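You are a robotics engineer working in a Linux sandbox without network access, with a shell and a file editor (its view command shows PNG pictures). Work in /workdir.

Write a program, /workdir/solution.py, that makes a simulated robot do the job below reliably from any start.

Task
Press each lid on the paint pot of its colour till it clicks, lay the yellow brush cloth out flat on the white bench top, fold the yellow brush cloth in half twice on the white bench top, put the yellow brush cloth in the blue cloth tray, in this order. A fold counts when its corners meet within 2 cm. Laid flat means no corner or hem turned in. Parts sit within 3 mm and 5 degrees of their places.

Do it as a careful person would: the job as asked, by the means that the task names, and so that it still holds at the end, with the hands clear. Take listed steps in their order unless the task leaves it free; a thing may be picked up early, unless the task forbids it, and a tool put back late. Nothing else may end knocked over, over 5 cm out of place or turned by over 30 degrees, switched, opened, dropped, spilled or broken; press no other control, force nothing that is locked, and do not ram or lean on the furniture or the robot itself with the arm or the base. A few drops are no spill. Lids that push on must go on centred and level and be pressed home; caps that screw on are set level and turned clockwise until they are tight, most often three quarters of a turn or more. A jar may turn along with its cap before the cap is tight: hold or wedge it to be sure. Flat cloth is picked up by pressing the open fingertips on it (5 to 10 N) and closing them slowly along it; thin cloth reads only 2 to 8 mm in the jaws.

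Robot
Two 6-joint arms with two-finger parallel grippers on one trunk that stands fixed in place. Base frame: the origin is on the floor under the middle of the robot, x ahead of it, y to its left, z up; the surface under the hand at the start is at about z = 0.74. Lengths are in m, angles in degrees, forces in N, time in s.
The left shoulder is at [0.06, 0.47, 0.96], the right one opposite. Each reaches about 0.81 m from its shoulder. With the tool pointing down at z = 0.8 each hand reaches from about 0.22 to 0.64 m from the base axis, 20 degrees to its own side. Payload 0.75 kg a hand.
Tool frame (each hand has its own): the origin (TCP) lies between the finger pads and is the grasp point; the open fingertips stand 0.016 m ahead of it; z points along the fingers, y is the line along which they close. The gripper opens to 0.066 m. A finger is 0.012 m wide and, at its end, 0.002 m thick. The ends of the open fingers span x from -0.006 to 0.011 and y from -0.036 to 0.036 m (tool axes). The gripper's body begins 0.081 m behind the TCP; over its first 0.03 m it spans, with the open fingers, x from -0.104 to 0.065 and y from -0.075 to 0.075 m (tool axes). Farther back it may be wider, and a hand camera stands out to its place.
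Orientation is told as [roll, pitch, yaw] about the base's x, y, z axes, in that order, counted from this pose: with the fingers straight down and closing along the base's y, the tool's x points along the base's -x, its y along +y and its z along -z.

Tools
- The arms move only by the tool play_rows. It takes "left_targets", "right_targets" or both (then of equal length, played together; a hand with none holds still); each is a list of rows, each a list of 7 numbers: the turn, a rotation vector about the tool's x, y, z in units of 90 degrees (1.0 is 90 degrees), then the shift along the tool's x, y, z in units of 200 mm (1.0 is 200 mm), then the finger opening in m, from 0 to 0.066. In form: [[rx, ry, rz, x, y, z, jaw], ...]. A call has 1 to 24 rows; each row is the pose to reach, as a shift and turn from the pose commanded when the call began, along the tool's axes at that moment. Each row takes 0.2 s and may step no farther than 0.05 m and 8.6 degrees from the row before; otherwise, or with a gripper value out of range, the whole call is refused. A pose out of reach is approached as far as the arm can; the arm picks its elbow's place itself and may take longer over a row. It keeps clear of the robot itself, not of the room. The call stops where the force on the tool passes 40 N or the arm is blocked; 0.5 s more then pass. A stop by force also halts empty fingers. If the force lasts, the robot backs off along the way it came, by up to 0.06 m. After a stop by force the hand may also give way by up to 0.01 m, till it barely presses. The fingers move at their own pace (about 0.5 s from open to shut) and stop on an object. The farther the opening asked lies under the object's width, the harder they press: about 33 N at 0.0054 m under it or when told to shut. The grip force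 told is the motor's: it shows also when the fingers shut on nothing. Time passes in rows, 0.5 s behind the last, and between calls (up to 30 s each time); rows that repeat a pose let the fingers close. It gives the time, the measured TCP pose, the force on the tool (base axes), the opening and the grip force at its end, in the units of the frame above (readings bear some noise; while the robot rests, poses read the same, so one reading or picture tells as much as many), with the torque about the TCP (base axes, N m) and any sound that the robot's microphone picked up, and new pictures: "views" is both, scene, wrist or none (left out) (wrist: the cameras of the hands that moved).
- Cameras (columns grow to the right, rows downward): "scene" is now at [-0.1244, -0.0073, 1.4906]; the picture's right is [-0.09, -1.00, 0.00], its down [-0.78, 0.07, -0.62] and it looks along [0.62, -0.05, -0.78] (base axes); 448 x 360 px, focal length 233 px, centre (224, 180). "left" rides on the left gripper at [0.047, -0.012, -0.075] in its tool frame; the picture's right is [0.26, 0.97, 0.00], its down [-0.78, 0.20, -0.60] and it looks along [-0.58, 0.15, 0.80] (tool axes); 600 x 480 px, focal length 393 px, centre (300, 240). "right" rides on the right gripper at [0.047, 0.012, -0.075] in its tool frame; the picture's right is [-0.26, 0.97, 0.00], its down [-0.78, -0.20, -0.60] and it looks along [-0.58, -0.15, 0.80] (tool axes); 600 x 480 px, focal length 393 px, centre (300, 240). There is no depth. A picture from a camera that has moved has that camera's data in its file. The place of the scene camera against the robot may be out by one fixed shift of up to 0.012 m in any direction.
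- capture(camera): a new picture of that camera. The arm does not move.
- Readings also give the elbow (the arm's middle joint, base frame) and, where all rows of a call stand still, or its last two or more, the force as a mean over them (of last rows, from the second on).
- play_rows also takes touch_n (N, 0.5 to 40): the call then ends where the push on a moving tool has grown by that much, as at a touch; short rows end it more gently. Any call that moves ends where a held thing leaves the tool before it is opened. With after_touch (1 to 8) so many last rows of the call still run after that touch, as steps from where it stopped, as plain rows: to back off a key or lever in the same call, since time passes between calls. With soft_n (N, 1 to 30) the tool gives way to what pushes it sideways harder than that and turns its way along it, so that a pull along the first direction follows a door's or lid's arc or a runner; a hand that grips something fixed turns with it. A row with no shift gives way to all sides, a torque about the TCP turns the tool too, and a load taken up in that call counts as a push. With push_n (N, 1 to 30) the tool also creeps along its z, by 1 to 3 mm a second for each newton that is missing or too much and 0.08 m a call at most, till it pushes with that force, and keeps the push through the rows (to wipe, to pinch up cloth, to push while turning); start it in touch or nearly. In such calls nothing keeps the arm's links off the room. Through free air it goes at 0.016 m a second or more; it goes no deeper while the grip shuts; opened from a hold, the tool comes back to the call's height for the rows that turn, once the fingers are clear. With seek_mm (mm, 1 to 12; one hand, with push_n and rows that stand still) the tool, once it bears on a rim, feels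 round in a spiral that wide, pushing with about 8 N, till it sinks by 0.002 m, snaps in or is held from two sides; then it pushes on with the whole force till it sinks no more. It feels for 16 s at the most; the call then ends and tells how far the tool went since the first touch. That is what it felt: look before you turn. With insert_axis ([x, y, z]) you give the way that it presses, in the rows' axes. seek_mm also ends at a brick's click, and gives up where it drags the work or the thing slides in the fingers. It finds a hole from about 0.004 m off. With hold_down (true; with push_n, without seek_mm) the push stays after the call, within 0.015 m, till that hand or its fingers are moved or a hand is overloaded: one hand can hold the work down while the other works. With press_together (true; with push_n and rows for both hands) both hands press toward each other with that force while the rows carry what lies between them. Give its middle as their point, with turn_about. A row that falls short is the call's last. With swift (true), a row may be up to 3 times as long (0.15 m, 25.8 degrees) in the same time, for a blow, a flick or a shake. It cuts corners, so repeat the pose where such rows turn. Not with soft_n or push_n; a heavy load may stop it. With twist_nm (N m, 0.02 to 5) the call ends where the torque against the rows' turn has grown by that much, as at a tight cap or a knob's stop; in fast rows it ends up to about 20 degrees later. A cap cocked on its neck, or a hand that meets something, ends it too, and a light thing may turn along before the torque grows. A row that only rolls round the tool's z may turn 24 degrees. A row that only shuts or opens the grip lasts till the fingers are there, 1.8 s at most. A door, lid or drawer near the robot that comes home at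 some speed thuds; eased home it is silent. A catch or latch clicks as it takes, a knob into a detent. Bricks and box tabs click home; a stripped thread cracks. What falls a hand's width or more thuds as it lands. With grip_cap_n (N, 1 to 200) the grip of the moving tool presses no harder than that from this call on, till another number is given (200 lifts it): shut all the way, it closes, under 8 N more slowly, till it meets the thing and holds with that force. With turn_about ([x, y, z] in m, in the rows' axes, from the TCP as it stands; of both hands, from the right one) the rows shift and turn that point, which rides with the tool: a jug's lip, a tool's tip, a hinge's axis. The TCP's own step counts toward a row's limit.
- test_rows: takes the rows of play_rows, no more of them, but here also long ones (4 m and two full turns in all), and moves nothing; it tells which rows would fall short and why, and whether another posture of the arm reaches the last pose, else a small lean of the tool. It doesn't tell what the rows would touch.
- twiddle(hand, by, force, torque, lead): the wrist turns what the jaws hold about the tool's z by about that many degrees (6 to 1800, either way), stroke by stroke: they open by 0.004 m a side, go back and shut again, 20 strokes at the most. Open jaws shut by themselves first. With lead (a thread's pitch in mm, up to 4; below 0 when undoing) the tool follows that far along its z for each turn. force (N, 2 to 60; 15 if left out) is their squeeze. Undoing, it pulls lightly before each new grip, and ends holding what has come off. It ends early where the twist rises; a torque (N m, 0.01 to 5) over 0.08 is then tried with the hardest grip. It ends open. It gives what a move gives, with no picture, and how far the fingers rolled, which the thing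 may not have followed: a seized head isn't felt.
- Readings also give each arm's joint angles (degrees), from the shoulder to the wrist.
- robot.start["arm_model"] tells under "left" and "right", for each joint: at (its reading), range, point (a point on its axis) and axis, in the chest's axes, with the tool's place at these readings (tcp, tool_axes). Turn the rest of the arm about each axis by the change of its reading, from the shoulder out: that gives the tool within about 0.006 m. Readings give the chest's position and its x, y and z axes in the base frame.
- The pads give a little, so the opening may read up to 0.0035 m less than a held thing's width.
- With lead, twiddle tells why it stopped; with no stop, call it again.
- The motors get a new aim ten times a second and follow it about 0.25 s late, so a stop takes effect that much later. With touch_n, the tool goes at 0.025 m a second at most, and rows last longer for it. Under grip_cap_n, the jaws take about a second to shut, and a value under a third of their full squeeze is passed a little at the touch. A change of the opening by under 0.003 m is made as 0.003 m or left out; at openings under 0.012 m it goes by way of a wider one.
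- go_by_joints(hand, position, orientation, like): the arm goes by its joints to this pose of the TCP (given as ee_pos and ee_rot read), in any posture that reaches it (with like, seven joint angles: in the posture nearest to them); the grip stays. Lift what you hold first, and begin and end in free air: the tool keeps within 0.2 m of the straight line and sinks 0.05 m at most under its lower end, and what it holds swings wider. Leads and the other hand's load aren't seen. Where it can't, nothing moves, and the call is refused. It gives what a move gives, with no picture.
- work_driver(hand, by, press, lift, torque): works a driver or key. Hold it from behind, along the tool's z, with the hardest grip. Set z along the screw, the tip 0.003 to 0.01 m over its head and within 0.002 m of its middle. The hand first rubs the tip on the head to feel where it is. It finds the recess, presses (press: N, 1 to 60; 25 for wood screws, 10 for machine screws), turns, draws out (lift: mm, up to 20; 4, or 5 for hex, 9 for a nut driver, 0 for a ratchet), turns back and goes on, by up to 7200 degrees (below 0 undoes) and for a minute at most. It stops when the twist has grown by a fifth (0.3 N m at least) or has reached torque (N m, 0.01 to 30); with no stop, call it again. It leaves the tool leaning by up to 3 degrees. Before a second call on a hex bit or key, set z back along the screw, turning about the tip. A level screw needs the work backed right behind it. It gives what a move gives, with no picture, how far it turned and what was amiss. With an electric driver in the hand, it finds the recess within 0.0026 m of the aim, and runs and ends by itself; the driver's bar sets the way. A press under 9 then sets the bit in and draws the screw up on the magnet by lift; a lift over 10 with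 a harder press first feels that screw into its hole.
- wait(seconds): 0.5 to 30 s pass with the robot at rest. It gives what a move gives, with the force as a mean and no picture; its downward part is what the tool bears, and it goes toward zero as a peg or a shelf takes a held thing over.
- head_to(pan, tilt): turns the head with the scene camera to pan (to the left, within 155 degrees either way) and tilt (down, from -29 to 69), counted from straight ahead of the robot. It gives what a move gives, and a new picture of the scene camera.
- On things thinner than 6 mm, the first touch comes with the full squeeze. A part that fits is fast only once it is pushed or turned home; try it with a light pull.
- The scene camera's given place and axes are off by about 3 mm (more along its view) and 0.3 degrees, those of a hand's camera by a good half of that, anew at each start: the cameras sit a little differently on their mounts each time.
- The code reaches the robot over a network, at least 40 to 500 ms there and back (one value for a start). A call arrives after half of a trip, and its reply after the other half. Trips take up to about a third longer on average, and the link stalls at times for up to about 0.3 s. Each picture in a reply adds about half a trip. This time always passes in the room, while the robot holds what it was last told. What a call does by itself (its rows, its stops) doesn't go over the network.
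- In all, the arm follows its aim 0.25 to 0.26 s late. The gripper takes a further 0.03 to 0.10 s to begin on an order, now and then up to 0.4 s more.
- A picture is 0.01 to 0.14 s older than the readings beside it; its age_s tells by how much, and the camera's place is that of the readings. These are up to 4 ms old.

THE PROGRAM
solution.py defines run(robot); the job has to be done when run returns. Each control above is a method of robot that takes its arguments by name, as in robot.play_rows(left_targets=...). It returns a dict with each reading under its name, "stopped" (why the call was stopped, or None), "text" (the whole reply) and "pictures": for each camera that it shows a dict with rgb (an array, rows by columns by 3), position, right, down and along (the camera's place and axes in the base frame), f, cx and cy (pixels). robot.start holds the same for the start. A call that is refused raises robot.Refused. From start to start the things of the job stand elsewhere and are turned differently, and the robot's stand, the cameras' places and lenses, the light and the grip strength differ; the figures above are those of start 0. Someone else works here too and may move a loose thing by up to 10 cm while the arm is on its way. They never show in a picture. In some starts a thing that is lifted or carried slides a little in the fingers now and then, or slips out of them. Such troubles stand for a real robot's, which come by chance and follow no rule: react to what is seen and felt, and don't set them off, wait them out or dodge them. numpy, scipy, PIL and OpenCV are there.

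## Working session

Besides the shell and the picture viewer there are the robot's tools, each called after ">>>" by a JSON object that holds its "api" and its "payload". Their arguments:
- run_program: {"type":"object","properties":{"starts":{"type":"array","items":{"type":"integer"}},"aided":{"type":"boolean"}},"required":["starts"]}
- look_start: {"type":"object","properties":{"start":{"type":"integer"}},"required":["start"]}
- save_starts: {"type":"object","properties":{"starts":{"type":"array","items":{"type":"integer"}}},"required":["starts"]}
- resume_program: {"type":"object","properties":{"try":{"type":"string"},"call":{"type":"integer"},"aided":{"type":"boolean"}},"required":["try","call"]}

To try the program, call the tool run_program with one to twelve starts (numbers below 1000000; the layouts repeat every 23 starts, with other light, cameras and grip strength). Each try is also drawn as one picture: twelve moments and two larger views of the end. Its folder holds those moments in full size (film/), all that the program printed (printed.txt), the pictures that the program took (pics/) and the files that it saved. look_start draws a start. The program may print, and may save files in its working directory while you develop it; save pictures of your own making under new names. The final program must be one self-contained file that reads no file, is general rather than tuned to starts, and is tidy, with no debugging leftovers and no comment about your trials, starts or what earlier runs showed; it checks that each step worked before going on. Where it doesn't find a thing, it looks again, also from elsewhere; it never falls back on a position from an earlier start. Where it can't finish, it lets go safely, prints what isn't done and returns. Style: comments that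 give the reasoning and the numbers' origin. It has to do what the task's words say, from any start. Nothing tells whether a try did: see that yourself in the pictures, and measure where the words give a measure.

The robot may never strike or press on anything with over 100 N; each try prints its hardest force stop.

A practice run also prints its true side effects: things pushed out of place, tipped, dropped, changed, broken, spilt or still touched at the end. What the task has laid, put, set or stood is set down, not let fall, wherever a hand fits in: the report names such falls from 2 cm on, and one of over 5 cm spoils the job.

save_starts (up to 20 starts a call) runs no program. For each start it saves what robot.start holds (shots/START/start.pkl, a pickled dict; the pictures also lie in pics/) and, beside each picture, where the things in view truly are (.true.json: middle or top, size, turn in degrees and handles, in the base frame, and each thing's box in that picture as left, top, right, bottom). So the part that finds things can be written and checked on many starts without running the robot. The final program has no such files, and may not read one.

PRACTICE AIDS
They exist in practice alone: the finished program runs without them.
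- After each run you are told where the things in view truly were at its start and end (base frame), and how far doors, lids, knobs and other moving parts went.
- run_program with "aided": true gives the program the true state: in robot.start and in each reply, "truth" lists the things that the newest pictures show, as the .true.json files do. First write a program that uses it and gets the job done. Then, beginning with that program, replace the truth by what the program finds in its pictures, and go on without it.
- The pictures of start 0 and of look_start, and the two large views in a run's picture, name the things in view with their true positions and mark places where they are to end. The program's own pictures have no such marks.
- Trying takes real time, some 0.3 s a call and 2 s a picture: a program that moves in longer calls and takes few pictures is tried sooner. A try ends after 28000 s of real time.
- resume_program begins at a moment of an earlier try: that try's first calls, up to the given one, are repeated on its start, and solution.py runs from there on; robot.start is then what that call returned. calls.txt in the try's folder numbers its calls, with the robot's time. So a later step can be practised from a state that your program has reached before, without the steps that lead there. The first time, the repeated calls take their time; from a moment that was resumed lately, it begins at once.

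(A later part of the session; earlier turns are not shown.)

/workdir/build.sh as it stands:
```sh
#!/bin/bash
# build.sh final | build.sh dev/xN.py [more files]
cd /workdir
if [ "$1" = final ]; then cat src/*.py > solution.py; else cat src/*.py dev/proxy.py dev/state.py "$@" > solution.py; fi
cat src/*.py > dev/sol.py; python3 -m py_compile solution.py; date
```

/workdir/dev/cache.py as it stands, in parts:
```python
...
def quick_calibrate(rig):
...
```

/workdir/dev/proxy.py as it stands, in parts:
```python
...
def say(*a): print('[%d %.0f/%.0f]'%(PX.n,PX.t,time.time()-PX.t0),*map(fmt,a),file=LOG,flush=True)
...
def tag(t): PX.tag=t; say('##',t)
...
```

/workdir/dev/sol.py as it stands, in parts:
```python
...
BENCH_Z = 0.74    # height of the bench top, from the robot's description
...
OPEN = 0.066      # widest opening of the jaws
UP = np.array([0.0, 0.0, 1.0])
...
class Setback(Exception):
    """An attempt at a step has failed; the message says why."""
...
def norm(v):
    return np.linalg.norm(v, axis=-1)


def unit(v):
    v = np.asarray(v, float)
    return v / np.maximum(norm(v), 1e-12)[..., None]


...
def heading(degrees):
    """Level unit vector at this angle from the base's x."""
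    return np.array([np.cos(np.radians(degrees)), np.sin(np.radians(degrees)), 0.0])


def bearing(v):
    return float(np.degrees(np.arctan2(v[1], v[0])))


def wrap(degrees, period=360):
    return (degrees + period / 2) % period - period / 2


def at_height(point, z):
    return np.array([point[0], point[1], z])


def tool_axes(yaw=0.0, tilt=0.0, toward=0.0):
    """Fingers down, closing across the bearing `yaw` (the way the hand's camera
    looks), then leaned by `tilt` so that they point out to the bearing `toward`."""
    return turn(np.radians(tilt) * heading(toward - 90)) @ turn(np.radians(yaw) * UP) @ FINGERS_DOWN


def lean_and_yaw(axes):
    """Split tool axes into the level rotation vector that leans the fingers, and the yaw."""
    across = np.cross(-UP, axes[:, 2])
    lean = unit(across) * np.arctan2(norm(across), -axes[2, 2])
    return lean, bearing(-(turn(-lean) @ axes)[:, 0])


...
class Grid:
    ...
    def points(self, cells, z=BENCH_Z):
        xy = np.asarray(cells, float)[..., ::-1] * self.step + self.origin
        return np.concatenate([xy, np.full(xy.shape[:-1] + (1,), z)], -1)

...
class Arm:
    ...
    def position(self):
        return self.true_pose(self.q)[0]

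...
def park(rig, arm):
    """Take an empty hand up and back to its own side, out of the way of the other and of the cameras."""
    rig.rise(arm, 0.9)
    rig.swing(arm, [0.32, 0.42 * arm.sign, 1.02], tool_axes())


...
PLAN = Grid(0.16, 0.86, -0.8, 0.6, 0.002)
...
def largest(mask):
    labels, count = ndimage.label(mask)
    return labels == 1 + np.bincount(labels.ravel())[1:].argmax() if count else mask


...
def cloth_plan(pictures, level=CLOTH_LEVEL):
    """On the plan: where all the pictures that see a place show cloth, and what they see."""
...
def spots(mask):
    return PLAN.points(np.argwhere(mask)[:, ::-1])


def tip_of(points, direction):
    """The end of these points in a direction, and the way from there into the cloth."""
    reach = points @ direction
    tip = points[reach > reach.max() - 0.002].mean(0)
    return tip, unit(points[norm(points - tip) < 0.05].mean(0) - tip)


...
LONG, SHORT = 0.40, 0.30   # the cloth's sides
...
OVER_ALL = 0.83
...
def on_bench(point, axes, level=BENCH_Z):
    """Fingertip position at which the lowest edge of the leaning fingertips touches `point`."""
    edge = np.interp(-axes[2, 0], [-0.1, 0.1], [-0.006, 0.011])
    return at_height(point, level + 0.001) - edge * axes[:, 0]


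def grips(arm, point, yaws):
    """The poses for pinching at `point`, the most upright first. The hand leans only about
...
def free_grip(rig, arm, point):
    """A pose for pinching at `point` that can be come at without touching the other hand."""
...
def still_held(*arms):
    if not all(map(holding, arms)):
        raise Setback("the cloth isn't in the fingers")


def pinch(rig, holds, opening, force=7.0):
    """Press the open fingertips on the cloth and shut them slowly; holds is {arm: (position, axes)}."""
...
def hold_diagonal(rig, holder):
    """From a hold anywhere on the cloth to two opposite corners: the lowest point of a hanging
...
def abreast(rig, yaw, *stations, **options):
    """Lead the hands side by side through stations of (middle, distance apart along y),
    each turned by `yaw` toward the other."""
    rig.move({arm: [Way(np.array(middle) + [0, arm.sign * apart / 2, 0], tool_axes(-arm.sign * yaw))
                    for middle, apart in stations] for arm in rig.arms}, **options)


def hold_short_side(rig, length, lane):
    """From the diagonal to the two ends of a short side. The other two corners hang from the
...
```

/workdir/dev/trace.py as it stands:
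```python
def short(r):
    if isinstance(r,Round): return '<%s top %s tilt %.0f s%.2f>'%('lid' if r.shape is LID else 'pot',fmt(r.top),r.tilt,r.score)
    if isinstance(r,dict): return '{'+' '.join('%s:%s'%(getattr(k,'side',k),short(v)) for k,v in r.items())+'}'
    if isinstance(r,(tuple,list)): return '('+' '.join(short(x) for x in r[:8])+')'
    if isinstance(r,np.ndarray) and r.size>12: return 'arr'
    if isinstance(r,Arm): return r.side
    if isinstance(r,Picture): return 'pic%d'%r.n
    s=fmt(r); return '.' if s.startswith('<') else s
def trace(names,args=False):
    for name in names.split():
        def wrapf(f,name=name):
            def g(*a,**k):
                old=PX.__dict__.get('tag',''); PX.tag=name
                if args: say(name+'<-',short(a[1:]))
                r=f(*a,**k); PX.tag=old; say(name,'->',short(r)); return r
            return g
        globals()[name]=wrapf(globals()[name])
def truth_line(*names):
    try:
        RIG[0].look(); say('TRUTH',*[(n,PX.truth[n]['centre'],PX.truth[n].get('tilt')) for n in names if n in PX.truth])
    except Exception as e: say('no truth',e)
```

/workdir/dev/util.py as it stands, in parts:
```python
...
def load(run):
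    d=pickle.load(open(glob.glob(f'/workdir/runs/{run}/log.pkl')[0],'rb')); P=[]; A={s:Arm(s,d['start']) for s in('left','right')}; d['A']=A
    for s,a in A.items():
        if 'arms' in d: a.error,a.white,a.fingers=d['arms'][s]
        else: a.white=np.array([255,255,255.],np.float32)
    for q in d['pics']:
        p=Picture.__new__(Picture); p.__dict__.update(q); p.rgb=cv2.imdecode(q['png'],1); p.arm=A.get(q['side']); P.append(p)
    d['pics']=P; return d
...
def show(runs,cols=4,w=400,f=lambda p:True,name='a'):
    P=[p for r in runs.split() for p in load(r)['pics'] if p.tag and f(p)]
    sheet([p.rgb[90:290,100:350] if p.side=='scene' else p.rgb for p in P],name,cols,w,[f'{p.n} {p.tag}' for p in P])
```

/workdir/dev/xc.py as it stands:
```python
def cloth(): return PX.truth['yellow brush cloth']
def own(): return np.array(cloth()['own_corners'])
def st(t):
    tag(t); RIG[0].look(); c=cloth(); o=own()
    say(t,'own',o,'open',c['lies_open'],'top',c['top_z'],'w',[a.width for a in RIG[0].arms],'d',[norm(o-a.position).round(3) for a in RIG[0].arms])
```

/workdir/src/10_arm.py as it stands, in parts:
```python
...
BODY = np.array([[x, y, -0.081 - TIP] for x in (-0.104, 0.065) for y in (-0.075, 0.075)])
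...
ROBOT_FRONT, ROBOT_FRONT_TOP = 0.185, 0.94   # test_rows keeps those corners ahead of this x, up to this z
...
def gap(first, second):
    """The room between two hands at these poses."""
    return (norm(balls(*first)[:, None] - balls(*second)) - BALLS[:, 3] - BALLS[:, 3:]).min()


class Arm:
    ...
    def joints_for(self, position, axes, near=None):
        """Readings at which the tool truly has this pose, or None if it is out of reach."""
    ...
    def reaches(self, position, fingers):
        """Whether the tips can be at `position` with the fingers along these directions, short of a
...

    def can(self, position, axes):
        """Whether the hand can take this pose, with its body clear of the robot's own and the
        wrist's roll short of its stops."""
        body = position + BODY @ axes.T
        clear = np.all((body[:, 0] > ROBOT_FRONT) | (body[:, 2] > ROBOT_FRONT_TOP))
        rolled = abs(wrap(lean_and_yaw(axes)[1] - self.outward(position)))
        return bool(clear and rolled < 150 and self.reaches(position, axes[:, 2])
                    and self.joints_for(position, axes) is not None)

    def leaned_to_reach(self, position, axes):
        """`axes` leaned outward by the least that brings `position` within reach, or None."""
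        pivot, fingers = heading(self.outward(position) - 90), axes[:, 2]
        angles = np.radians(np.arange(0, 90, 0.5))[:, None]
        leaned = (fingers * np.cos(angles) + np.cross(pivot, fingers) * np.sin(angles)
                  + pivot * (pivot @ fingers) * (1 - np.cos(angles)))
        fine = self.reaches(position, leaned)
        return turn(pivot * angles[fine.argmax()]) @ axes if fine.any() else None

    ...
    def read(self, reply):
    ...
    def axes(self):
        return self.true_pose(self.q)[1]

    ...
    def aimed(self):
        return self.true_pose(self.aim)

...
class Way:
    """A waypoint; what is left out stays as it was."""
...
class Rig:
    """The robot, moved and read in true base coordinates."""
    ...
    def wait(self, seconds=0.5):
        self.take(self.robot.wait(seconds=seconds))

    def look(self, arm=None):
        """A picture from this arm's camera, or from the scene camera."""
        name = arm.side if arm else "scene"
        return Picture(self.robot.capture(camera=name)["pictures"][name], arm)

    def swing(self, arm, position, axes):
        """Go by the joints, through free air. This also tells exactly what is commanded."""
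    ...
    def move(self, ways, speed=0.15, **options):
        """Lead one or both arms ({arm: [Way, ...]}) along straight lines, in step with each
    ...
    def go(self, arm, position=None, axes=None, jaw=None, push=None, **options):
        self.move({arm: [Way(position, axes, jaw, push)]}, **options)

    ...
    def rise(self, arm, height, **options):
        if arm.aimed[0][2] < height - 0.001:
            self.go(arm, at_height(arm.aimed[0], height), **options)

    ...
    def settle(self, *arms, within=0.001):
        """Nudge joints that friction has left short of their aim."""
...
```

View /workdir/dev/a.png

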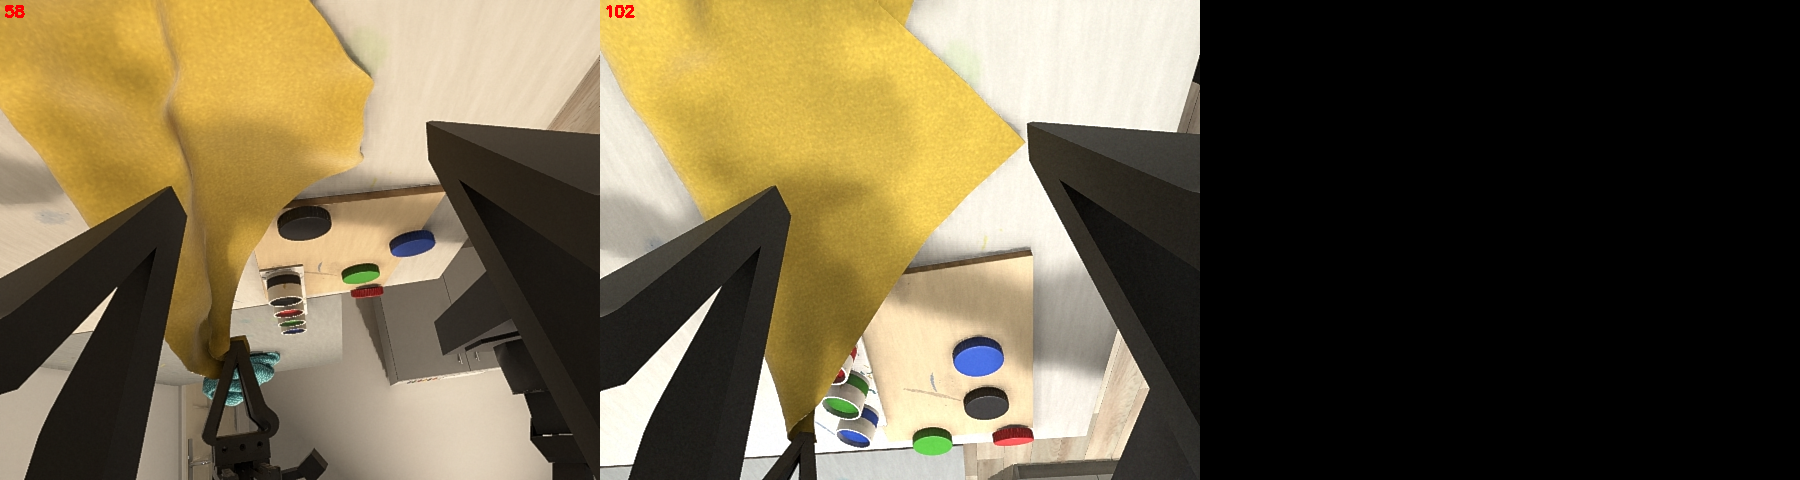

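```bash
cd /workdir; python3 - <<'E'
import re
p='src/10_arm.py'; s=open(p).read()
old=s[s.index("    def can(self"):s.index("    def leaned_to_reach")]
new='''    def can(self, position, axes):
        """Whether the hand can take this pose, with its body clear of the robot's own, the wrist's
        roll short of its stops, and the wrist bent: rows can't lead through a straight one."""
        body = position + BODY @ axes.T
        clear = np.all((body[:, 0] > ROBOT_FRONT) | (body[:, 2] > ROBOT_FRONT_TOP))
        rolled = abs(wrap(lean_and_yaw(axes)[1] - self.outward(position)))
        if not (clear and rolled < 150 and self.reaches(position, axes[:, 2])):
            return False
        q = self.joints_for(position, axes)
        return q is not None and q[4] > np.radians(14)

'''
s=s.replace(old,new); open(p,'w').write(s)
E
cat > src/70_flat.py <<'E'


# ---------------------------------------------------------------- laying the cloth flat

NEAR_EDGE = 0.245


class Outline:
    """The cloth as it lies, from above."""

    def __init__(self, pictures):
        self.mask = largest(cloth_plan(pictures)[0])
        self.points = spots(self.mask)
        if len(self.points) < 500:
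            raise Setback("the cloth isn't seen")
        self.area = len(self.points) * PLAN.step ** 2
        box = cv2.boxPoints(cv2.minAreaRect(self.points[:, :2].astype(np.float32)))
        self.yaw = wrap(bearing(box[1] - box[0]), 90)
        self.ahead, self.across = heading(self.yaw), heading(self.yaw + 90)
        self.size = np.array([np.ptp(self.points @ way) for way in (self.ahead, self.across)]) + PLAN.step

    def corner(self, end, side):
        """The near (end -1) or far (1) corner on the right (side -1) or left (1), and how blunt it is:
        the cloth within 25 mm of its tip, as a multiple of what a right angle has."""
        outward = unit(end * self.ahead + side * self.across)
        tip = tip_of(self.points, outward)[0] + 0.002 * outward
        depth = (tip - self.points) @ outward
        return tip, (depth < 0.025).sum() * (PLAN.step / 0.025) ** 2

    def covers(self, point, margin=0.0):
        return PLAN.read(ndimage.distance_transform_edt(self.mask) * PLAN.step, np.array([point]))[0] > margin


def look_at_cloth(rig, lane):
    """Each hand's fingers hide a part that the other sees."""
    for arm in rig.arms:
        rig.rise(arm, 0.9)
    for arm in rig.arms:
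        rig.swing(arm, [0.44, lane + arm.sign * 0.29, 1.0], tool_axes(-arm.sign * 90))
    rig.wait()
    return Outline([rig.look(arm) for arm in rig.arms])


GATHER = 0.036   # so much of the edge goes into a pinch
MARGIN = np.array([0.005, 0.008])   # the outer fingertip from the corner: along the held edge, and inward


def edge_grip(arm, point, along):
    """The most upright pose that closes along `along` at `point`."""
    yaw = wrap(bearing(along) + 90, 180)
    for pose in grips(arm, point, [yaw]):
        return pose
    raise Setback("a corner is out of reach")


def pinch_ends(rig, ends, gather, force=7.0):
    """ends is {arm: (place of the inner fingertip, way from there to the corner)}. The inner finger
    stands still and the outer one brings the corner to it, so the rest of the cloth stays as it lies."""
    shut = {arm: edge_grip(arm, point, way) for arm, (point, way) in ends.items()}
    start = {arm: shut[arm][0] + way * gather / 2 for arm, (_, way) in ends.items()}
    rig.move({arm: [Way(at_height(start[arm], OVER_ALL), shut[arm][1], gather), Way(start[arm] + 0.015 * UP)] for arm in ends})
    rig.settle(*ends)
    rig.move({arm: [Way(start[arm]), Way(push=-force * UP)] for arm in ends}, speed=0.04)
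    for _ in range(3):
        try:
            rig.move({arm: [Way(shut[arm][0], jaw=0.0, push=-force * UP)] for arm in ends}, speed=0.04)
            break
        except Setback:   # cloth that gives way between the jaws is at times reported as lost
            for arm in ends:
                arm.jaw = arm.width
    rig.move({arm: [Way(push=0 * UP), Way(shut[arm][0] + 0.015 * UP)] for arm in ends}, speed=0.05)


def release_ends(rig, ends, gather, force=3.0):
    """The reverse of pinch_ends: the outer finger draws the corner out again."""
    shut = {arm: edge_grip(arm, point, way) for arm, (point, way) in ends.items()}
    rig.move({arm: [Way(*shut[arm]), Way(push=-force * UP), Way(shut[arm][0] + way * gather / 2, jaw=gather),
                    Way(push=0 * UP), Way(shut[arm][0] + way * gather / 2 + 0.03 * UP)]
              for arm, (_, way) in ends.items()}, speed=0.04)
    rig.move({arm: [Way(at_height(arm.aimed[0], 0.9), tool_axes(), OPEN)] for arm in ends})


def end_holds(outline, end):
    """Where to pinch the two corners of the near or far end."""
    tips = {side: outline.corner(end, side)[0] for side in (1, -1)}
    along = unit(tips[1] - tips[-1])
    inward = -end * np.cross(along, UP)
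    holds = {}
    for side, tip in tips.items():
        for deeper in np.arange(0, 0.04, 0.002):
            outer = tip - side * along * (MARGIN[0] + deeper) + inward * (MARGIN[1] + deeper)
            if all(outline.covers(outer - side * along * share * GATHER, 0.003) for share in (0, 0.5, 1)):
                break
        holds[side] = (outer - side * along * GATHER, side * along)
    return holds


def lay(rig, lane, apart, gather):
    """Lift the held end till the cloth hangs free, and draw it out over the bench."""
    far = NEAR_EDGE + LONG - MARGIN[1]
    abreast(rig, 0, ([0.36, lane, 1.0], apart), ([0.3, lane, 1.19], apart), speed=0.2)
    rig.wait(1)
    still_held(*rig.arms)
    abreast(rig, 0, ([0.19, lane, 1.15], apart), ([0.26, lane, 1.1], apart), ([far - 0.12, lane, 0.87], apart))
    ends = {arm: (np.array([far, lane + arm.sign * apart / 2, BENCH_Z]), heading(90 * arm.sign)) for arm in rig.arms}
    poses = {arm: edge_grip(arm, *ends[arm]) for arm in rig.arms}
    rig.move({arm: [Way(position + [-0.02, 0, 0.03], axes)] for arm, (position, axes) in poses.items()}, speed=0.1)
    still_held(*rig.arms)
    release_ends(rig, ends, gather)
E
cat > dev/x13.py <<'E'
trace('take_tail hold_diagonal hold_short_side')
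def outl(rig,y,t):
    tag(t); o=look_at_cloth(rig,y); st(t)
    say('outline area %.3f'%(o.area/.12),o.size,o.yaw,[(o.corner(e,s)[0][:2].round(3),round(o.corner(e,s)[1],2)) for e in(-1,1) for s in(1,-1)]); return o
def peek(rig,t):
    tag(t)
    for a in rig.arms: rig.look(a)
_rel=release_ends
def release_ends(rig,*a,**k):
    peek(rig,'prerel'); st('prerel'); _rel(rig,*a,**k)
def main(robot):
    global GATHER
    rig=Rig(robot); quick_calibrate(rig); st('start'); y=-.07
    for k in range(3):
        try:
            arm=rig.right; rig.look(); p=np.array(cloth()['centre']); p[1]-=.02
            pinch(rig,{arm:free_grip(rig,arm,p)},.035); say('w',arm.width)
            L=hold_diagonal(rig,arm); st('diag')
            hold_short_side(rig,L,y); st('pinched')
            lay(rig,y,.24,.03); break
        except Setback as e:
            say('setback',e)
            for a in rig.arms:
                try: rig.go(a,jaw=OPEN); park(rig,a)
                except Setback as e: say('setback2',e)
    for k in range(4):
        o=outl(rig,y,'laid%d'%k)
        def cost(e):
            (a,ba),(b,bb)=o.corner(e,1),o.corner(e,-1); return abs(np.log(ba))+abs(np.log(bb))+abs(norm(a-b)-SHORT)/.03
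        end=min((-1,1),key=cost); say('end',end,cost(-1),cost(1))
        GATHER=(.036,.028,.036,.022)[k]
        try:
            h=end_holds(o,end); ends={a:h[a.sign] for a in rig.arms}
            pinch_ends(rig,ends,GATHER); peek(rig,'pinch'); st('pinch g%.3f'%GATHER)
            still_held(*rig.arms)
            lay(rig,y,min(SHORT-2*(GATHER+MARGIN[0]),norm(h[1][0]-h[-1][0])+.02),GATHER)
        except Setback as e:
            say('setback',e)
            for a in rig.arms: rig.go(a,jaw=OPEN); rig.rise(a,.9)
    outl(rig,y,'last')
E
./build.sh dev/cache.py dev/trace.py dev/xc.py dev/x13.py; cd dev; python3 -c "
from util import *
d=load('020_start2'); L,R=d['A']['left'],d['A']['right']
for a,p in ((L,[.637,.04,.74]),(R,[.637,-.18,.74]),(L,[.253,.04,.74]),(R,[.253,-.18,.74]),(L,[.23,.04,.74]),(R,[.23,-.18,.74]),(L,[.637,.0,.74])):
    try: q=edge_grip(a,np.array(p),heading(90)); print(a.side,p,np.degrees(lean_and_yaw(q[1])[0]))
    except Setback as e: print(p,e)
"
```

```text
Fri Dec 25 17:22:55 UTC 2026
[0.637, 0.04, 0.74] a corner is out of reach
right [0.637, -0.18, 0.74] [  0. -25.   0.]
left [0.253, 0.04, 0.74] [ 0. -0.  0.]
right [0.253, -0.18, 0.74] [ 0. -0.  0.]
left [0.23, 0.04, 0.74] [-0. 15.  0.]
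right [0.23, -0.18, 0.74] [-0. 15.  0.]
[0.637, 0.0, 0.74] a corner is out of reach
```

```bash
cd /workdir/dev; python3 -c "
from util import *
d=load('020_start2'); L,R=d['A']['left'],d['A']['right']; print(L.error[6:9],np.degrees(L.limits).round().tolist())
for y in (.08,.04,0,-.04):
  for yaw in (0,-15,-30):
    out=[]
    for lean in (15,25,35,45,55,65):
      ax=tool_axes(yaw,lean,yaw); xs=[x for x in np.arange(.3,.75,.005) if L.can(on_bench([x,y,0],ax),ax)]
      out.append('%d:%.3f'%(lean,max(xs)) if xs else '-')
    print(y,yaw,*out)
"
```

```text
[-0.0002 -0.0025  0.0006] [[-175.0, 175.0], [-104.0, 70.0], [2.0, 178.0], [-175.0, 175.0], [-105.0, 126.0], [-175.0, 175.0]]
0.08 0 15:0.545 25:0.575 35:0.605 45:0.620 55:0.625 65:0.615
0.08 -15 15:0.555 25:0.590 35:0.625 45:0.645 55:0.660 65:0.645
0.08 -30 15:0.560 25:0.600 35:0.635 45:0.655 55:0.375 65:0.385
0.04 0 15:0.505 25:0.540 35:0.565 45:0.580 55:0.580 65:0.565
0.04 -15 15:0.515 25:0.555 35:0.590 45:0.610 55:0.625 65:0.615
0.04 -30 15:0.525 25:0.565 35:0.600 45:0.630 55:0.410 65:0.420
0 0 15:0.460 25:0.490 35:0.515 45:0.525 55:0.525 65:0.505
0 -15 15:0.475 25:0.515 35:0.545 45:0.570 55:0.580 65:0.570
0 -30 15:0.480 25:0.530 35:0.565 45:0.595 55:0.455 65:0.455
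-0.04 0 15:0.400 25:0.430 35:0.450 45:0.460 55:0.450 65:0.410
-0.04 -15 15:0.415 25:0.460 35:0.495 45:0.520 55:0.525 65:0.515
-0.04 -30 15:0.430 25:0.480 35:0.520 45:0.550 55:0.515 65:0.500
```

```bash
cd /workdir
python3 - <<'E'
p='src/70_flat.py'; s=open(p).read()
s=s[:s.index("def lay(rig")]
s+='''def descent(start, end, height, shares):
    """Points of a path for laying hanging cloth. It bulges (a superellipse of power 1.4) so that
    the cloth stays taut, but less than the catenary at which the laid part would slide."""
    return [at_height(start + (end - start) * (1 - share ** 1.4) ** (1 / 1.4), BENCH_Z + share * height) for share in shares]


def hang_out(rig, lane, apart):
    """Lift the held end till the cloth hangs free."""
    abreast(rig, 0, ([0.33, lane, 1.0], apart), ([0.33, lane, 1.19], apart), speed=0.2)
    still_held(*rig.arms)


def turn_round(rig, lane, apart):
    """Lay the cloth with the held end away from the robot."""
    hang_out(rig, lane, apart)
    path = descent(np.array([0.22, lane, 0]), np.array([0.65, lane, 0]), LONG, (1.05, 1, 0.9, 0.7, 0.5, 0.35))
    abreast(rig, 0, (path[0], apart))
    rig.wait(1)
    abreast(rig, 0, *[(point, apart) for point in path[1:]], ([0.58, lane, 0.77], apart))
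    rig.move({arm: [Way(jaw=0.04), Way(arm.aimed[0] + [-0.03, 0, 0.1])] for arm in rig.arms})


def near_ends(rig, lane, apart, x):
    return {arm: (np.array([x, lane + arm.sign * apart / 2, BENCH_Z]), heading(90 * arm.sign)) for arm in rig.arms}


def lay_out(rig, lane, apart, gather):
    """Lay the cloth from far to near."""
    hang_out(rig, lane, apart)
    ends = near_ends(rig, lane, apart, NEAR_EDGE + MARGIN[1])
    path = descent(np.array([0.675, lane, 0]), np.array([NEAR_EDGE + MARGIN[1], lane, 0]), LONG, (1.05, 1, 0.9, 0.7, 0.5, 0.3, 0.15, 0.05))
    abreast(rig, 0, (path[0], apart))
    rig.wait(1)
    abreast(rig, 0, *[(point, apart) for point in path[1:]])
    still_held(*rig.arms)
    release_ends(rig, ends, gather)
'''
s=s.replace("NEAR_EDGE = 0.245","NEAR_EDGE = 0.25")
open(p,'w').write(s)
E
cat > dev/x13.py <<'E'
trace('take_tail hold_diagonal hold_short_side')
def outl(rig,y,t):
    tag(t); o=look_at_cloth(rig,y); st(t)
    say('outline area %.3f'%(o.area/.12),o.size,o.yaw,[(o.corner(e,s)[0][:2].round(3),round(o.corner(e,s)[1],2)) for e in(-1,1) for s in(1,-1)]); return o
def peek(rig,t):
    tag(t)
    for a in rig.arms: rig.look(a)
_rel=release_ends
def release_ends(rig,*a,**k):
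    peek(rig,'prerel'); st('prerel'); _rel(rig,*a,**k)
def drop(rig):
    for a in rig.arms:
        try: rig.go(a,jaw=OPEN); park(rig,a)
        except Setback as e: say('setback2',e)
def unfold(rig,y):
    for k in range(3):
        try:
            arm=rig.right; rig.look(); p=np.array(cloth()['centre']); p[1]-=.02
            pinch(rig,{arm:free_grip(rig,arm,p)},.035); say('w',arm.width)
            L=hold_diagonal(rig,arm); st('diag')
            hold_short_side(rig,L,y); st('pinched')
            turn_round(rig,y,.24); break
        except Setback as e:
            say('setback',e); drop(rig)
def take_near(rig,o,g):
    global GATHER
    GATHER=g
    h=end_holds(o,-1); ends={a:h[a.sign] for a in rig.arms}
    pinch_ends(rig,ends,g); peek(rig,'pinch'); st('pinch g%.3f'%g)
    still_held(*rig.arms)
    return min(SHORT-2*(g+MARGIN[0]),norm(h[1][0]-h[-1][0])+.02)
def main(robot):
    rig=Rig(robot); quick_calibrate(rig); st('start'); y=-.07
    unfold(rig,y); G=[.036,.028,.036,.022,.036,.028]
    for k in range(6):
        o=outl(rig,y,'laid%d'%k)
        try:
            apart=take_near(rig,o,G[k])
            if k==2: turn_round(rig,y,apart)
            elif k==5:
                hang=[([.22,y,.9],apart),([.2,y,.97],apart)]
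                abreast(rig,0,([.26,y,.80],apart),([.255,y,.87],apart),([.22,y,.97],apart)); st('dragged')
                c=own(); far=c[np.argsort(c[:,2])[:2]].mean(0); x=far[0]-MARGIN[1]
                abreast(rig,0,([x-.15,far[1],.93],apart),([x-.06,far[1],.86],apart),([x-.01,far[1],.78],apart),speed=.1)
                release_ends(rig,near_ends(rig,far[1],apart,x),G[k])
            else: lay_out(rig,y,apart,G[k])
        except Setback as e:
            say('setback',e); drop(rig)
    outl(rig,y,'last')
E
./build.sh dev/cache.py dev/trace.py dev/xc.py dev/x13.py; cd dev; python3 -c "
from util import *
import sol
d=load('020_start2')
class F:
    Refused=Exception
    start=d['start']
rig=Rig(F()); 
for a in rig.arms: a.error=d['A'][a.side].error
def play(rows,**k):
    for a,r in rows.items():
        a.command,a.jaw,a.aim,a.push=r[-1]; a.q=a.aim; a.width=.002
        print(a.side,len(r),'minpitch %.0f'%min(np.degrees(x[2][4]) for x in r),a.position.round(3),'lean %.0f'%np.degrees(norm(lean_and_yaw(a.axes)[0])),end=' | ')
    print()
rig.play=play; rig.wait=lambda *a:0
for a in rig.arms: a.aim=a.joints_for(np.array([.26,-.07+a.sign*.11,.76]),tool_axes()); a.jaw=0
lay_out(rig,-.07,.218,.036)
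for a in rig.arms: a.jaw=0
turn_round(rig,-.07,.218)
"
```

```text
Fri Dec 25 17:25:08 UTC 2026
left 14 minpitch 62 [0.33  0.039 1.19 ] lean 25 | right 14 minpitch 45 [ 0.33  -0.179  1.19 ] lean 8 | /workdir/dev/sol.py:350: ComplexWarning: Casting complex values to real discards the imaginary part
  numbers[part] = value
Traceback (most recent call last):
  File "<string>", line 17, in <module>
    lay_out(rig,-.07,.218,.036)
    ~~~~~~~^^^^^^^^^^^^^^^^^^^^
  File "/workdir/dev/sol.py", line 1449, in lay_out
    abreast(rig, 0, (path[0], apart))
    ~~~~~~~^^^^^^^^^^^^^^^^^^^^^^^^^^
  File "/workdir/dev/sol.py", line 1300, in abreast
    rig.move({arm: [Way(np.array(middle) + [0, arm.sign * apart / 2, 0], tool_axes(-arm.sign * yaw))
    ~~~~~~~~^^^^^^^^^^^^^^^^^^^^^^^^^^^^^^^^^^^^^^^^^^^^^^^^^^^^^^^^^^^^^^^^^^^^^^^^^^^^^^^^^^^^^^^^
  File "/workdir/dev/sol.py", line 453, in move
    raise Setback("a pose is out of reach")
sol.Setback: a pose is out of reach
```

```bash
cd /workdir; sed -i 's/(1 - share \*\* 1.4) \*\* (1 \/ 1.4)/max(1 - share ** 1.4, 0) ** (1 \/ 1.4)/' src/70_flat.py; ./build.sh dev/cache.py dev/trace.py dev/xc.py dev/x13.py; cat > dev/fake.py <<'E'
from util import *
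def fake(run='020_start2',quiet=False):
    d=load(run)
    class F:
        Refused=Exception
        start=d['start']
    rig=Rig(F())
    for a in rig.arms: a.error=d['A'][a.side].error
    def play(rows,**k):
        for a,r in rows.items():
            a.command,a.jaw,a.aim,a.push=r[-1]; a.q=a.aim; a.width=.002
            print(a.side,len(r),'minpitch %.0f'%min(np.degrees(x[2][4]) for x in r),a.position.round(3),'lean %.0f'%np.degrees(norm(lean_and_yaw(a.axes)[0])),end=' | ')
        print('gap %.3f'%gap(rig.left.aimed,rig.right.aimed))
    rig.play=play; rig.wait=lambda *a:0
    return rig
E
cd dev; python3 -c "
from fake import *
rig=fake(); L=rig.left
for y in (.04,0,-.04):
  for z in (1.16,1.12,1.05,.95):
    print(y,z,max(x for x in np.arange(.3,.8,.005) if L.leaned_to_reach(np.array([x,y,z]),tool_axes()) is not None),end=' | ')
  print()
for a in rig.arms: a.aim=a.joints_for(np.array([.26,-.07+a.sign*.11,.76]),tool_axes()); a.jaw=0
turn_round(rig,-.07,.218)
for a in rig.arms: a.jaw=0
lay_out(rig,-.07,.218,.036)
"
```

```text
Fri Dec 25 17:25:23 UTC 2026
0.04 1.16 0.7050000000000003 | 0.04 1.12 0.7200000000000004 | 0.04 1.05 0.7400000000000004 | 0.04 0.95 0.7450000000000003 | 
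0 1.16 0.6750000000000003 | 0 1.12 0.6950000000000003 | 0 1.05 0.7100000000000004 | 0 0.95 0.7150000000000003 | 
-0.04 1.16 0.6450000000000002 | -0.04 1.12 0.6600000000000004 | -0.04 1.05 0.6800000000000004 | -0.04 0.95 0.6850000000000003 | 
left 14 minpitch 62 [0.33  0.039 1.19 ] lean 25 | right 14 minpitch 45 [ 0.33  -0.179  1.19 ] lean 8 | gap 0.105
left 7 minpitch 106 [0.22  0.039 1.16 ] lean 8 | right 7 minpitch 114 [ 0.22  -0.179  1.16 ] lean 0 | gap 0.066
left 24 minpitch 60 [0.58  0.039 0.77 ] lean 23 | right 24 minpitch 82 [ 0.58  -0.179  0.77 ] lean 1 | gap 0.084
left 7 minpitch 60 [0.55  0.039 0.87 ] lean 22 | right 7 minpitch 82 [ 0.55  -0.179  0.87 ] lean 1 | gap 0.084
left 14 minpitch 68 [0.33  0.039 1.19 ] lean 25 | right 14 minpitch 81 [ 0.33  -0.179  1.19 ] lean 8 | gap 0.105
left 14 minpitch 31 [0.675 0.039 1.16 ] lean 77 | right 14 minpitch 57 [ 0.675 -0.179  1.16 ] lean 56 | gap 0.168
left 37 minpitch 31 [0.263 0.039 0.76 ] lean 0 | right 37 minpitch 39 [ 0.263 -0.179  0.76 ] lean 0 | gap 0.052
left 17 minpitch 52 [0.26  0.057 0.771] lean 0 | right 17 minpitch 34 [ 0.26  -0.197  0.771] lean 0 | gap 0.088
left 7 minpitch 59 [0.26  0.057 0.9  ] lean 0 | right 7 minpitch 44 [ 0.26  -0.197  0.9  ] lean 0 | gap 0.088
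```

>>> {"api": "run_program", "payload": {"starts": [2,22,0,8,15,14], "aided": true}}

```text
start 2: the program ran to its end; ended at 526 s after 269 calls; force stops 0; side effects: none; picture: runs/021_start2/film.png
truly, at the start (base frame, m): paint pot strip middle [0.428, 0.344, 0.766], turned -94.0 degrees; blue pot lid middle [0.278, 0.209, 0.754], turned 9.0 degrees; green pot lid middle [0.33, 0.284, 0.754], turned 89.0 degrees; red pot lid middle [0.317, 0.375, 0.753], turned -51.0 degrees; black pot lid middle [0.385, 0.122, 0.754], turned 164.0 degrees; yellow brush cloth middle [0.47, -0.113, 0.763], its own corners [[0.386, -0.194, 0.742], [0.472, -0.141, 0.741], [0.557, -0.053, 0.741], [0.376, -0.109, 0.75]], 23% lying open; white bench top top [0.6, -0.23, 0.74], turned -90.0 degrees; cloth tray top [0.418, -0.507, 0.744], turned -78.0 degrees; paint pot board middle [0.361, 0.234, 0.744], turned -96.0 degrees
truly, at the end (base frame, m): paint pot strip middle [0.428, 0.344, 0.766], turned -94.0 degrees; blue pot lid middle [0.278, 0.209, 0.754], turned 9.0 degrees; green pot lid middle [0.33, 0.284, 0.754], turned 89.0 degrees; red pot lid middle [0.317, 0.375, 0.753], turned -51.0 degrees; black pot lid middle [0.379, 0.125, 0.754], turned 158.0 degrees; yellow brush cloth middle [0.462, -0.086, 0.744], its own corners [[0.587, -0.147, 0.75], [0.273, -0.223, 0.741], [0.278, 0.059, 0.741], [0.642, 0.032, 0.741]], 83% lying open; white bench top top [0.6, -0.23, 0.74], turned -90.0 degrees; cloth tray top [0.418, -0.507, 0.744], turned -78.0 degrees; paint pot board middle [0.361, 0.234, 0.744], turned -96.0 degrees; blue cloth tray middle [0.418, -0.507, 0.752], turned -78.0 degrees

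start 22: the program ran to its end; ended at 355 s after 194 calls; force stops 0; side effects: none; picture: runs/021_start22/film.png
truly, at the start (base frame, m): paint pot strip middle [0.456, 0.234, 0.764], turned -81.0 degrees; blue pot lid middle [0.317, 0.209, 0.754], turned 94.0 degrees; green pot lid middle [0.361, 0.108, 0.752], turned -127.0 degrees; red pot lid middle [0.307, 0.344, 0.754], turned 94.0 degrees; black pot lid middle [0.278, 0.14, 0.753], turned -110.0 degrees; yellow brush cloth middle [0.457, -0.088, 0.762], its own corners [[0.377, -0.17, 0.745], [0.474, -0.104, 0.741], [0.532, -0.009, 0.741], [0.395, -0.103, 0.761]], 24% lying open; white bench top top [0.6, -0.23, 0.74], turned -90.0 degrees; cloth tray top [0.421, -0.439, 0.744], turned -93.0 degrees; paint pot board middle [0.359, 0.246, 0.744], turned -86.0 degrees
truly, at the end (base frame, m): paint pot strip middle [0.456, 0.234, 0.764], turned -81.0 degrees; blue pot lid middle [0.317, 0.209, 0.754], turned 94.0 degrees; green pot lid middle [0.361, 0.108, 0.752], turned -127.0 degrees; red pot lid middle [0.307, 0.344, 0.754], turned 94.0 degrees; black pot lid middle [0.278, 0.14, 0.753], turned -110.0 degrees; yellow brush cloth middle [0.483, -0.088, 0.746], its own corners [[0.275, -0.198, 0.741], [0.522, -0.173, 0.744], [0.561, -0.007, 0.775], [0.412, -0.037, 0.741]], 66% lying open; white bench top top [0.6, -0.23, 0.74], turned -90.0 degrees; cloth tray top [0.421, -0.439, 0.744], turned -93.0 degrees; blue cloth tray middle [0.421, -0.439, 0.752], turned -93.0 degrees; paint pot board middle [0.359, 0.246, 0.744], turned -86.0 degrees

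start 0: the program ran to its end; ended at 366 s after 189 calls; force stops 0; side effects: cloth tray was pushed out of place; cloth tray is still touched; picture: runs/021_start0/film.png
truly, at the start (base frame, m): paint pot strip middle [0.441, 0.382, 0.765], turned -73.0 degrees; blue pot lid middle [0.354, 0.2, 0.754], turned 95.0 degrees; green pot lid middle [0.365, 0.109, 0.754], turned -119.0 degrees; red pot lid middle [0.316, 0.373, 0.751], turned 53.0 degrees; black pot lid middle [0.347, 0.267, 0.754], turned 95.0 degrees; yellow brush cloth middle [0.495, -0.048, 0.763], its own corners [[0.417, -0.129, 0.741], [0.49, -0.067, 0.741], [0.587, 0.026, 0.747], [0.415, -0.086, 0.757]], 22% lying open; white bench top top [0.6, -0.23, 0.74], turned -90.0 degrees; cloth tray top [0.457, -0.447, 0.744], turned -116.0 degrees; paint pot board middle [0.395, 0.238, 0.744], turned -85.0 degrees
truly, at the end (base frame, m): paint pot strip middle [0.441, 0.382, 0.765], turned -73.0 degrees; blue pot lid middle [0.354, 0.2, 0.754], turned 95.0 degrees; green pot lid middle [0.365, 0.109, 0.754], turned -119.0 degrees; red pot lid middle [0.316, 0.373, 0.751], turned 53.0 degrees; black pot lid middle [0.347, 0.267, 0.754], turned 95.0 degrees; yellow brush cloth middle [0.589, -0.062, 0.749], its own corners [[0.558, -0.159, 0.751], [0.497, 0.028, 0.743], [0.571, 0.074, 0.746], [0.561, -0.1, 0.743]], 30% lying open; white bench top top [0.6, -0.23, 0.74], turned -90.0 degrees; cloth tray top [0.291, -0.248, 0.794], turned -90.0 degrees; paint pot board middle [0.395, 0.238, 0.744], turned -85.0 degrees; blue cloth tray middle [0.294, -0.248, 0.802], turned -90.0 degrees

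start 8: the program ran to its end; ended at 529 s after 283 calls; force stops 0; side effects: none; picture: runs/021_start8/film.png
truly, at the start (base frame, m): paint pot strip middle [0.419, 0.283, 0.766], turned -83.0 degrees; blue pot lid middle [0.315, 0.208, 0.754], turned 86.0 degrees; green pot lid middle [0.353, 0.107, 0.754], turned 141.0 degrees; red pot lid middle [0.302, 0.369, 0.753], turned 109.0 degrees; black pot lid middle [0.319, 0.275, 0.754], turned 86.0 degrees; yellow brush cloth middle [0.486, -0.096, 0.758], its own corners [[0.411, -0.188, 0.741], [0.487, -0.12, 0.741], [0.569, -0.064, 0.741], [0.398, -0.122, 0.747]], 28% lying open; white bench top top [0.6, -0.23, 0.74], turned -90.0 degrees; cloth tray top [0.435, -0.346, 0.744], turned -75.0 degrees; paint pot board middle [0.362, 0.239, 0.744], turned -94.0 degrees; blue cloth tray middle [0.435, -0.346, 0.752], turned -75.0 degrees
truly, at the end (base frame, m): paint pot strip middle [0.419, 0.283, 0.766], turned -83.0 degrees; blue pot lid middle [0.315, 0.208, 0.754], turned 86.0 degrees; green pot lid middle [0.353, 0.107, 0.754], turned 141.0 degrees; red pot lid middle [0.302, 0.369, 0.753], turned 109.0 degrees; black pot lid middle [0.319, 0.275, 0.754], turned 86.0 degrees; yellow brush cloth middle [0.508, -0.087, 0.749], its own corners [[0.376, -0.231, 0.743], [0.557, -0.155, 0.744], [0.557, 0.009, 0.767], [0.404, 0.025, 0.741]], 46% lying open; white bench top top [0.6, -0.23, 0.74], turned -90.0 degrees; cloth tray top [0.436, -0.348, 0.744], turned -75.0 degrees; blue cloth tray middle [0.436, -0.348, 0.752], turned -75.0 degrees; paint pot board middle [0.362, 0.239, 0.744], turned -94.0 degrees

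start 15: the program ran to its end; ended at 400 s after 217 calls; force stops 0; side effects: brush cloth on the floor; picture: runs/021_start15/film.png
truly, at the start (base frame, m): paint pot strip middle [0.457, 0.332, 0.764], turned 96.0 degrees; blue pot lid middle [0.271, 0.199, 0.753], turned -78.0 degrees; green pot lid middle [0.344, 0.152, 0.754], turned 94.0 degrees; red pot lid middle [0.329, 0.351, 0.754], turned 130.0 degrees; black pot lid middle [0.316, 0.268, 0.754], turned 91.0 degrees; yellow brush cloth middle [0.457, -0.088, 0.762], its own corners [[0.377, -0.17, 0.745], [0.474, -0.104, 0.741], [0.532, -0.009, 0.741], [0.395, -0.103, 0.761]], 24% lying open; white bench top top [0.6, -0.23, 0.74], turned -90.0 degrees; cloth tray top [0.428, -0.404, 0.744], turned -100.0 degrees; paint pot board middle [0.362, 0.235, 0.744], turned -89.0 degrees
truly, at the end (base frame, m): paint pot strip middle [0.458, 0.332, 0.764], turned 96.0 degrees; blue pot lid middle [0.271, 0.199, 0.753], turned -78.0 degrees; green pot lid middle [0.344, 0.152, 0.754], turned 94.0 degrees; red pot lid middle [0.329, 0.351, 0.754], turned 130.0 degrees; black pot lid middle [0.316, 0.268, 0.754], turned 91.0 degrees; white bench top top [0.6, -0.23, 0.74], turned -90.0 degrees; cloth tray top [0.428, -0.404, 0.744], turned -100.0 degrees; blue cloth tray middle [0.428, -0.404, 0.752], turned -100.0 degrees; paint pot board middle [0.361, 0.235, 0.744], turned -89.0 degrees
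<run_path>.Setback: the cloth isn't seen

start 14: the program ran to its end; ended at 517 s after 258 calls; force stops 0; side effects: none; picture: runs/021_start14/film.png
truly, at the start (base frame, m): paint pot strip middle [0.447, 0.351, 0.766], turned 83.0 degrees; blue pot lid middle [0.34, 0.212, 0.754], turned 90.0 degrees; green pot lid middle [0.341, 0.144, 0.754], turned 90.0 degrees; red pot lid middle [0.447, 0.161, 0.754], turned 44.0 degrees; black pot lid middle [0.34, 0.28, 0.754], turned 90.0 degrees; yellow brush cloth middle [0.505, -0.092, 0.765], its own corners [[0.442, -0.18, 0.744], [0.517, -0.102, 0.741], [0.56, -0.021, 0.741], [0.42, -0.057, 0.741]], 20% lying open; white bench top top [0.6, -0.23, 0.74], turned -90.0 degrees; cloth tray top [0.419, -0.444, 0.744], turned -104.0 degrees; paint pot board middle [0.385, 0.246, 0.744], turned -90.0 degrees
truly, at the end (base frame, m): paint pot strip middle [0.447, 0.351, 0.766], turned 83.0 degrees; blue pot lid middle [0.34, 0.212, 0.754], turned 90.0 degrees; green pot lid middle [0.341, 0.144, 0.754], turned 90.0 degrees; red pot lid middle [0.447, 0.161, 0.754], turned 44.0 degrees; black pot lid middle [0.34, 0.28, 0.754], turned 90.0 degrees; yellow brush cloth middle [0.415, -0.063, 0.754], its own corners [[0.472, -0.177, 0.741], [0.438, -0.056, 0.741], [0.345, -0.144, 0.751], [0.358, -0.17, 0.769]], 27% lying open; white bench top top [0.6, -0.23, 0.74], turned -90.0 degrees; cloth tray top [0.419, -0.444, 0.744], turned -104.0 degrees; paint pot board middle [0.385, 0.246, 0.744], turned -90.0 degrees; blue cloth tray middle [0.419, -0.444, 0.752], turned -104.0 degrees
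<run_path>.Setback: an arm couldn't follow its path
```

```bash
cd /workdir; for s in 2 22 8 14 15 0; do echo == $s; dev/lg 021_start$s 'own|setback|Setback' 300 | sed -E 's/own \[\[.*\]\] open/open/; s/ d \[\[.*//' | awk '{printf "%s; ", $0}' | sed -E 's/ [0-9]+\/[0-9]+\]/]/g; s/top [0-9.]+ //g'; echo; done; cd dev; python3 -c "
from util import *
show('021_start2 021_start8',cols=8,w=240,f=lambda p:p.side=='scene')
"
```

```text
== 2
[3] start open 0.23 w [0.066, 0.066]; [38] setback it found no way there; nothing moved; [128] diag open 0.2 w [0.0012, 0.0016]; [143] pinched open 0.4 w [0.0012, 0.0024]; [156] laid0 open 0.84 w [0.0404, 0.0404]; [163] setback stopped in row 7 (right hand): the held thing left the tool; the commanded pose is now the measured one; [175] laid1 open 0.82 w [0.066, 0.066]; [183] pinch g0.028 open 0.82 w [0, 0]; [183] setback the cloth isn't in the fingers; [195] laid2 open 0.82 w [0.066, 0.0656]; [200] setback stopped in row 7 (right hand): the held thing left the tool; the commanded pose is now the measured one; [212] laid3 open 0.82 w [0.0656, 0.066]; [221] pinch g0.022 open 0.82 w [0, 0]; [221] setback the cloth isn't in the fingers; [233] laid4 open 0.82 w [0.066, 0.066]; [240] setback stopped in row 6 (right hand): the held thing left the tool; the commanded pose is now the measured one; [252] laid5 open 0.82 w [0.066, 0.066]; [257] setback stopped in row 7 (right hand): the held thing left the tool; the commanded pose is now the measured one; [269] last open 0.83 w [0.066, 0.066]; 
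== 22
[3] start open 0.24 w [0.066, 0.066]; [48] diag open 0.23 w [0.0017, 0.0017]; [60] pinched open 0.48 w [0.0017, 0.002]; [73] laid0 open 0.67 w [0.0399, 0.0399]; [80] setback stopped in row 7 (right hand): the held thing left the tool; the commanded pose is now the measured one; [92] laid1 open 0.66 w [0.066, 0.066]; [99] setback stopped in row 7 (right hand): the held thing left the tool; the commanded pose is now the measured one; [111] laid2 open 0.66 w [0.066, 0.0657]; [118] setback stopped in row 7 (right hand): the held thing left the tool; the commanded pose is now the measured one; [130] laid3 open 0.66 w [0.066, 0.066]; [138] setback stopped in row 7 (right hand): the held thing left the tool; the commanded pose is now the measured one; [150] laid4 open 0.65 w [0.0657, 0.066]; [159] pinch g0.036 open 0.66 w [0, 0.001]; [159] setback the cloth isn't in the fingers; [171] laid5 open 0.66 w [0.066, 0.066]; [182] pinch g0.028 open 0.66 w [0, 0]; [182] setback the cloth isn't in the fingers; [194] last open 0.66 w [0.066, 0.0657]; 
== 8
[3] start open 0.28 w [0.0659, 0.0659]; [52] setback the hanging cloth isn't seen; [75] setback it found no way there; nothing moved; [137] diag open 0.17 w [0.0016, 0.0016]; [150] pinched open 0.41 w [0.0022, 0.0016]; [163] laid0 open 0.64 w [0.04, 0.0397]; [170] setback stopped in row 7 (right hand): the held thing left the tool; the commanded pose is now the measured one; [182] laid1 open 0.63 w [0.0656, 0.0659]; [187] setback stopped in row 7 (left hand): the held thing left the tool; the commanded pose is now the measured one; [199] laid2 open 0.63 w [0.0659, 0.0659]; [209] pinch g0.036 open 0.59 w [0.0019, 0.0022]; [223] laid3 open 0.46 w [0.04, 0.0403]; [233] pinch g0.022 open 0.48 w [0, 0]; [233] setback the cloth isn't in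 the fingers; [245] laid4 open 0.47 w [0.0659, 0.0659]; [252] setback stopped in row 7 (right hand): the held thing left the tool; the commanded pose is now the measured one; [264] laid5 open 0.46 w [0.0659, 0.0659]; [271] setback stopped in row 7 (right hand): the held thing left the tool; the commanded pose is now the measured one; [283] last open 0.46 w [0.0659, 0.0659]; 
== 14
[3] start open 0.2 w [0.0661, 0.0661]; [114] setback no two opposite corners were found; [231] setback no two opposite corners were found; [242] setback the cloth isn't in the fingers; [252] laid0 open 0.27 w [0.0661, 0.0661]; [253] setback an arm couldn't follow its path; [255] setback2 an arm couldn't follow its path; [257] setback2 an arm couldn't follow its path;  raise Setback(reply["stopped"] or "an arm couldn't follow its path"); <run_path>.Setback: an arm couldn't follow its path; 
== 15
[3] start open 0.24 w [0.066, 0.066]; [47] setback it found no way there; nothing moved; [60] setback the cloth isn't in the fingers; [71] setback the cloth isn't in the fingers; [81] laid0 open 0.33 w [0.0658, 0.0655]; [91] pinch g0.036 open 0.31 w [0.0034, 0.0018]; [99] prerel open 0.36 w [0.0031, 0.0018]; [107] laid1 open 0.4 w [0.0658, 0.066]; [117] pinch g0.028 open 0.37 w [0.0029, 0.0018]; [125] prerel open 0.33 w [0.0026, 0.0018]; [133] laid2 open 0.35 w [0.066, 0.0655]; [140] setback stopped in row 7 (right hand): the held thing left the tool; the commanded pose is now the measured one; [152] laid3 open 0.37 w [0.066, 0.066]; [158] setback stopped in row 7 (left hand): the held thing left the tool; the commanded pose is now the measured one; [170] laid4 open 0.37 w [0.0658, 0.0655]; [178] pinch g0.036 open 0.35 w [0.0039, 0.0083]; [186] prerel open 0.35 w [0.0039, 0.0026]; [194] laid5 open 0.36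 w [0.0658, 0.0655]; [203] pinch g0.028 open 0.37 w [0.0021, 0.001]; [205] dragged open 0.21 w [0.0021, 0.001]; [206] setback an arm couldn't follow its path;  raise Setback("the cloth isn't seen"); <run_path>.Setback: the cloth isn't seen; 
== 0
[3] start open 0.22 w [0.0659, 0.0659]; [20] setback it found no way there; nothing moved; [51] setback it found no way there; nothing moved; [63] setback the cloth isn't in the fingers; [73] laid0 open 0.32 w [0.0656, 0.0659]; [83] pinch g0.036 open 0.31 w [0, 0.0043]; [83] setback the cloth isn't in the fingers; [95] laid1 open 0.31 w [0.0659, 0.0656]; [102] setback stopped in row 7 (left hand): the held thing left the tool; the commanded pose is now the measured one; [114] laid2 open 0.31 w [0.0659, 0.0656]; [124] pinch g0.036 open 0.27 w [0.0024, 0.0065]; [137] laid3 open 0.3 w [0.0405, 0.0405]; [147] pinch g0.022 open 0.3 w [0, 0.0019]; [147] setback the cloth isn't in the fingers; [159] laid4 open 0.31 w [0.0659, 0.0659]; [167] pinch g0.036 open 0.3 w [0, 0.0035]; [167] setback the cloth isn't in the fingers; [179] laid5 open 0.3 w [0.0659, 0.0659]; [179] setback a corner is out of reach; [189] last open 0.3 w [0.0659, 0.0659]; 
```

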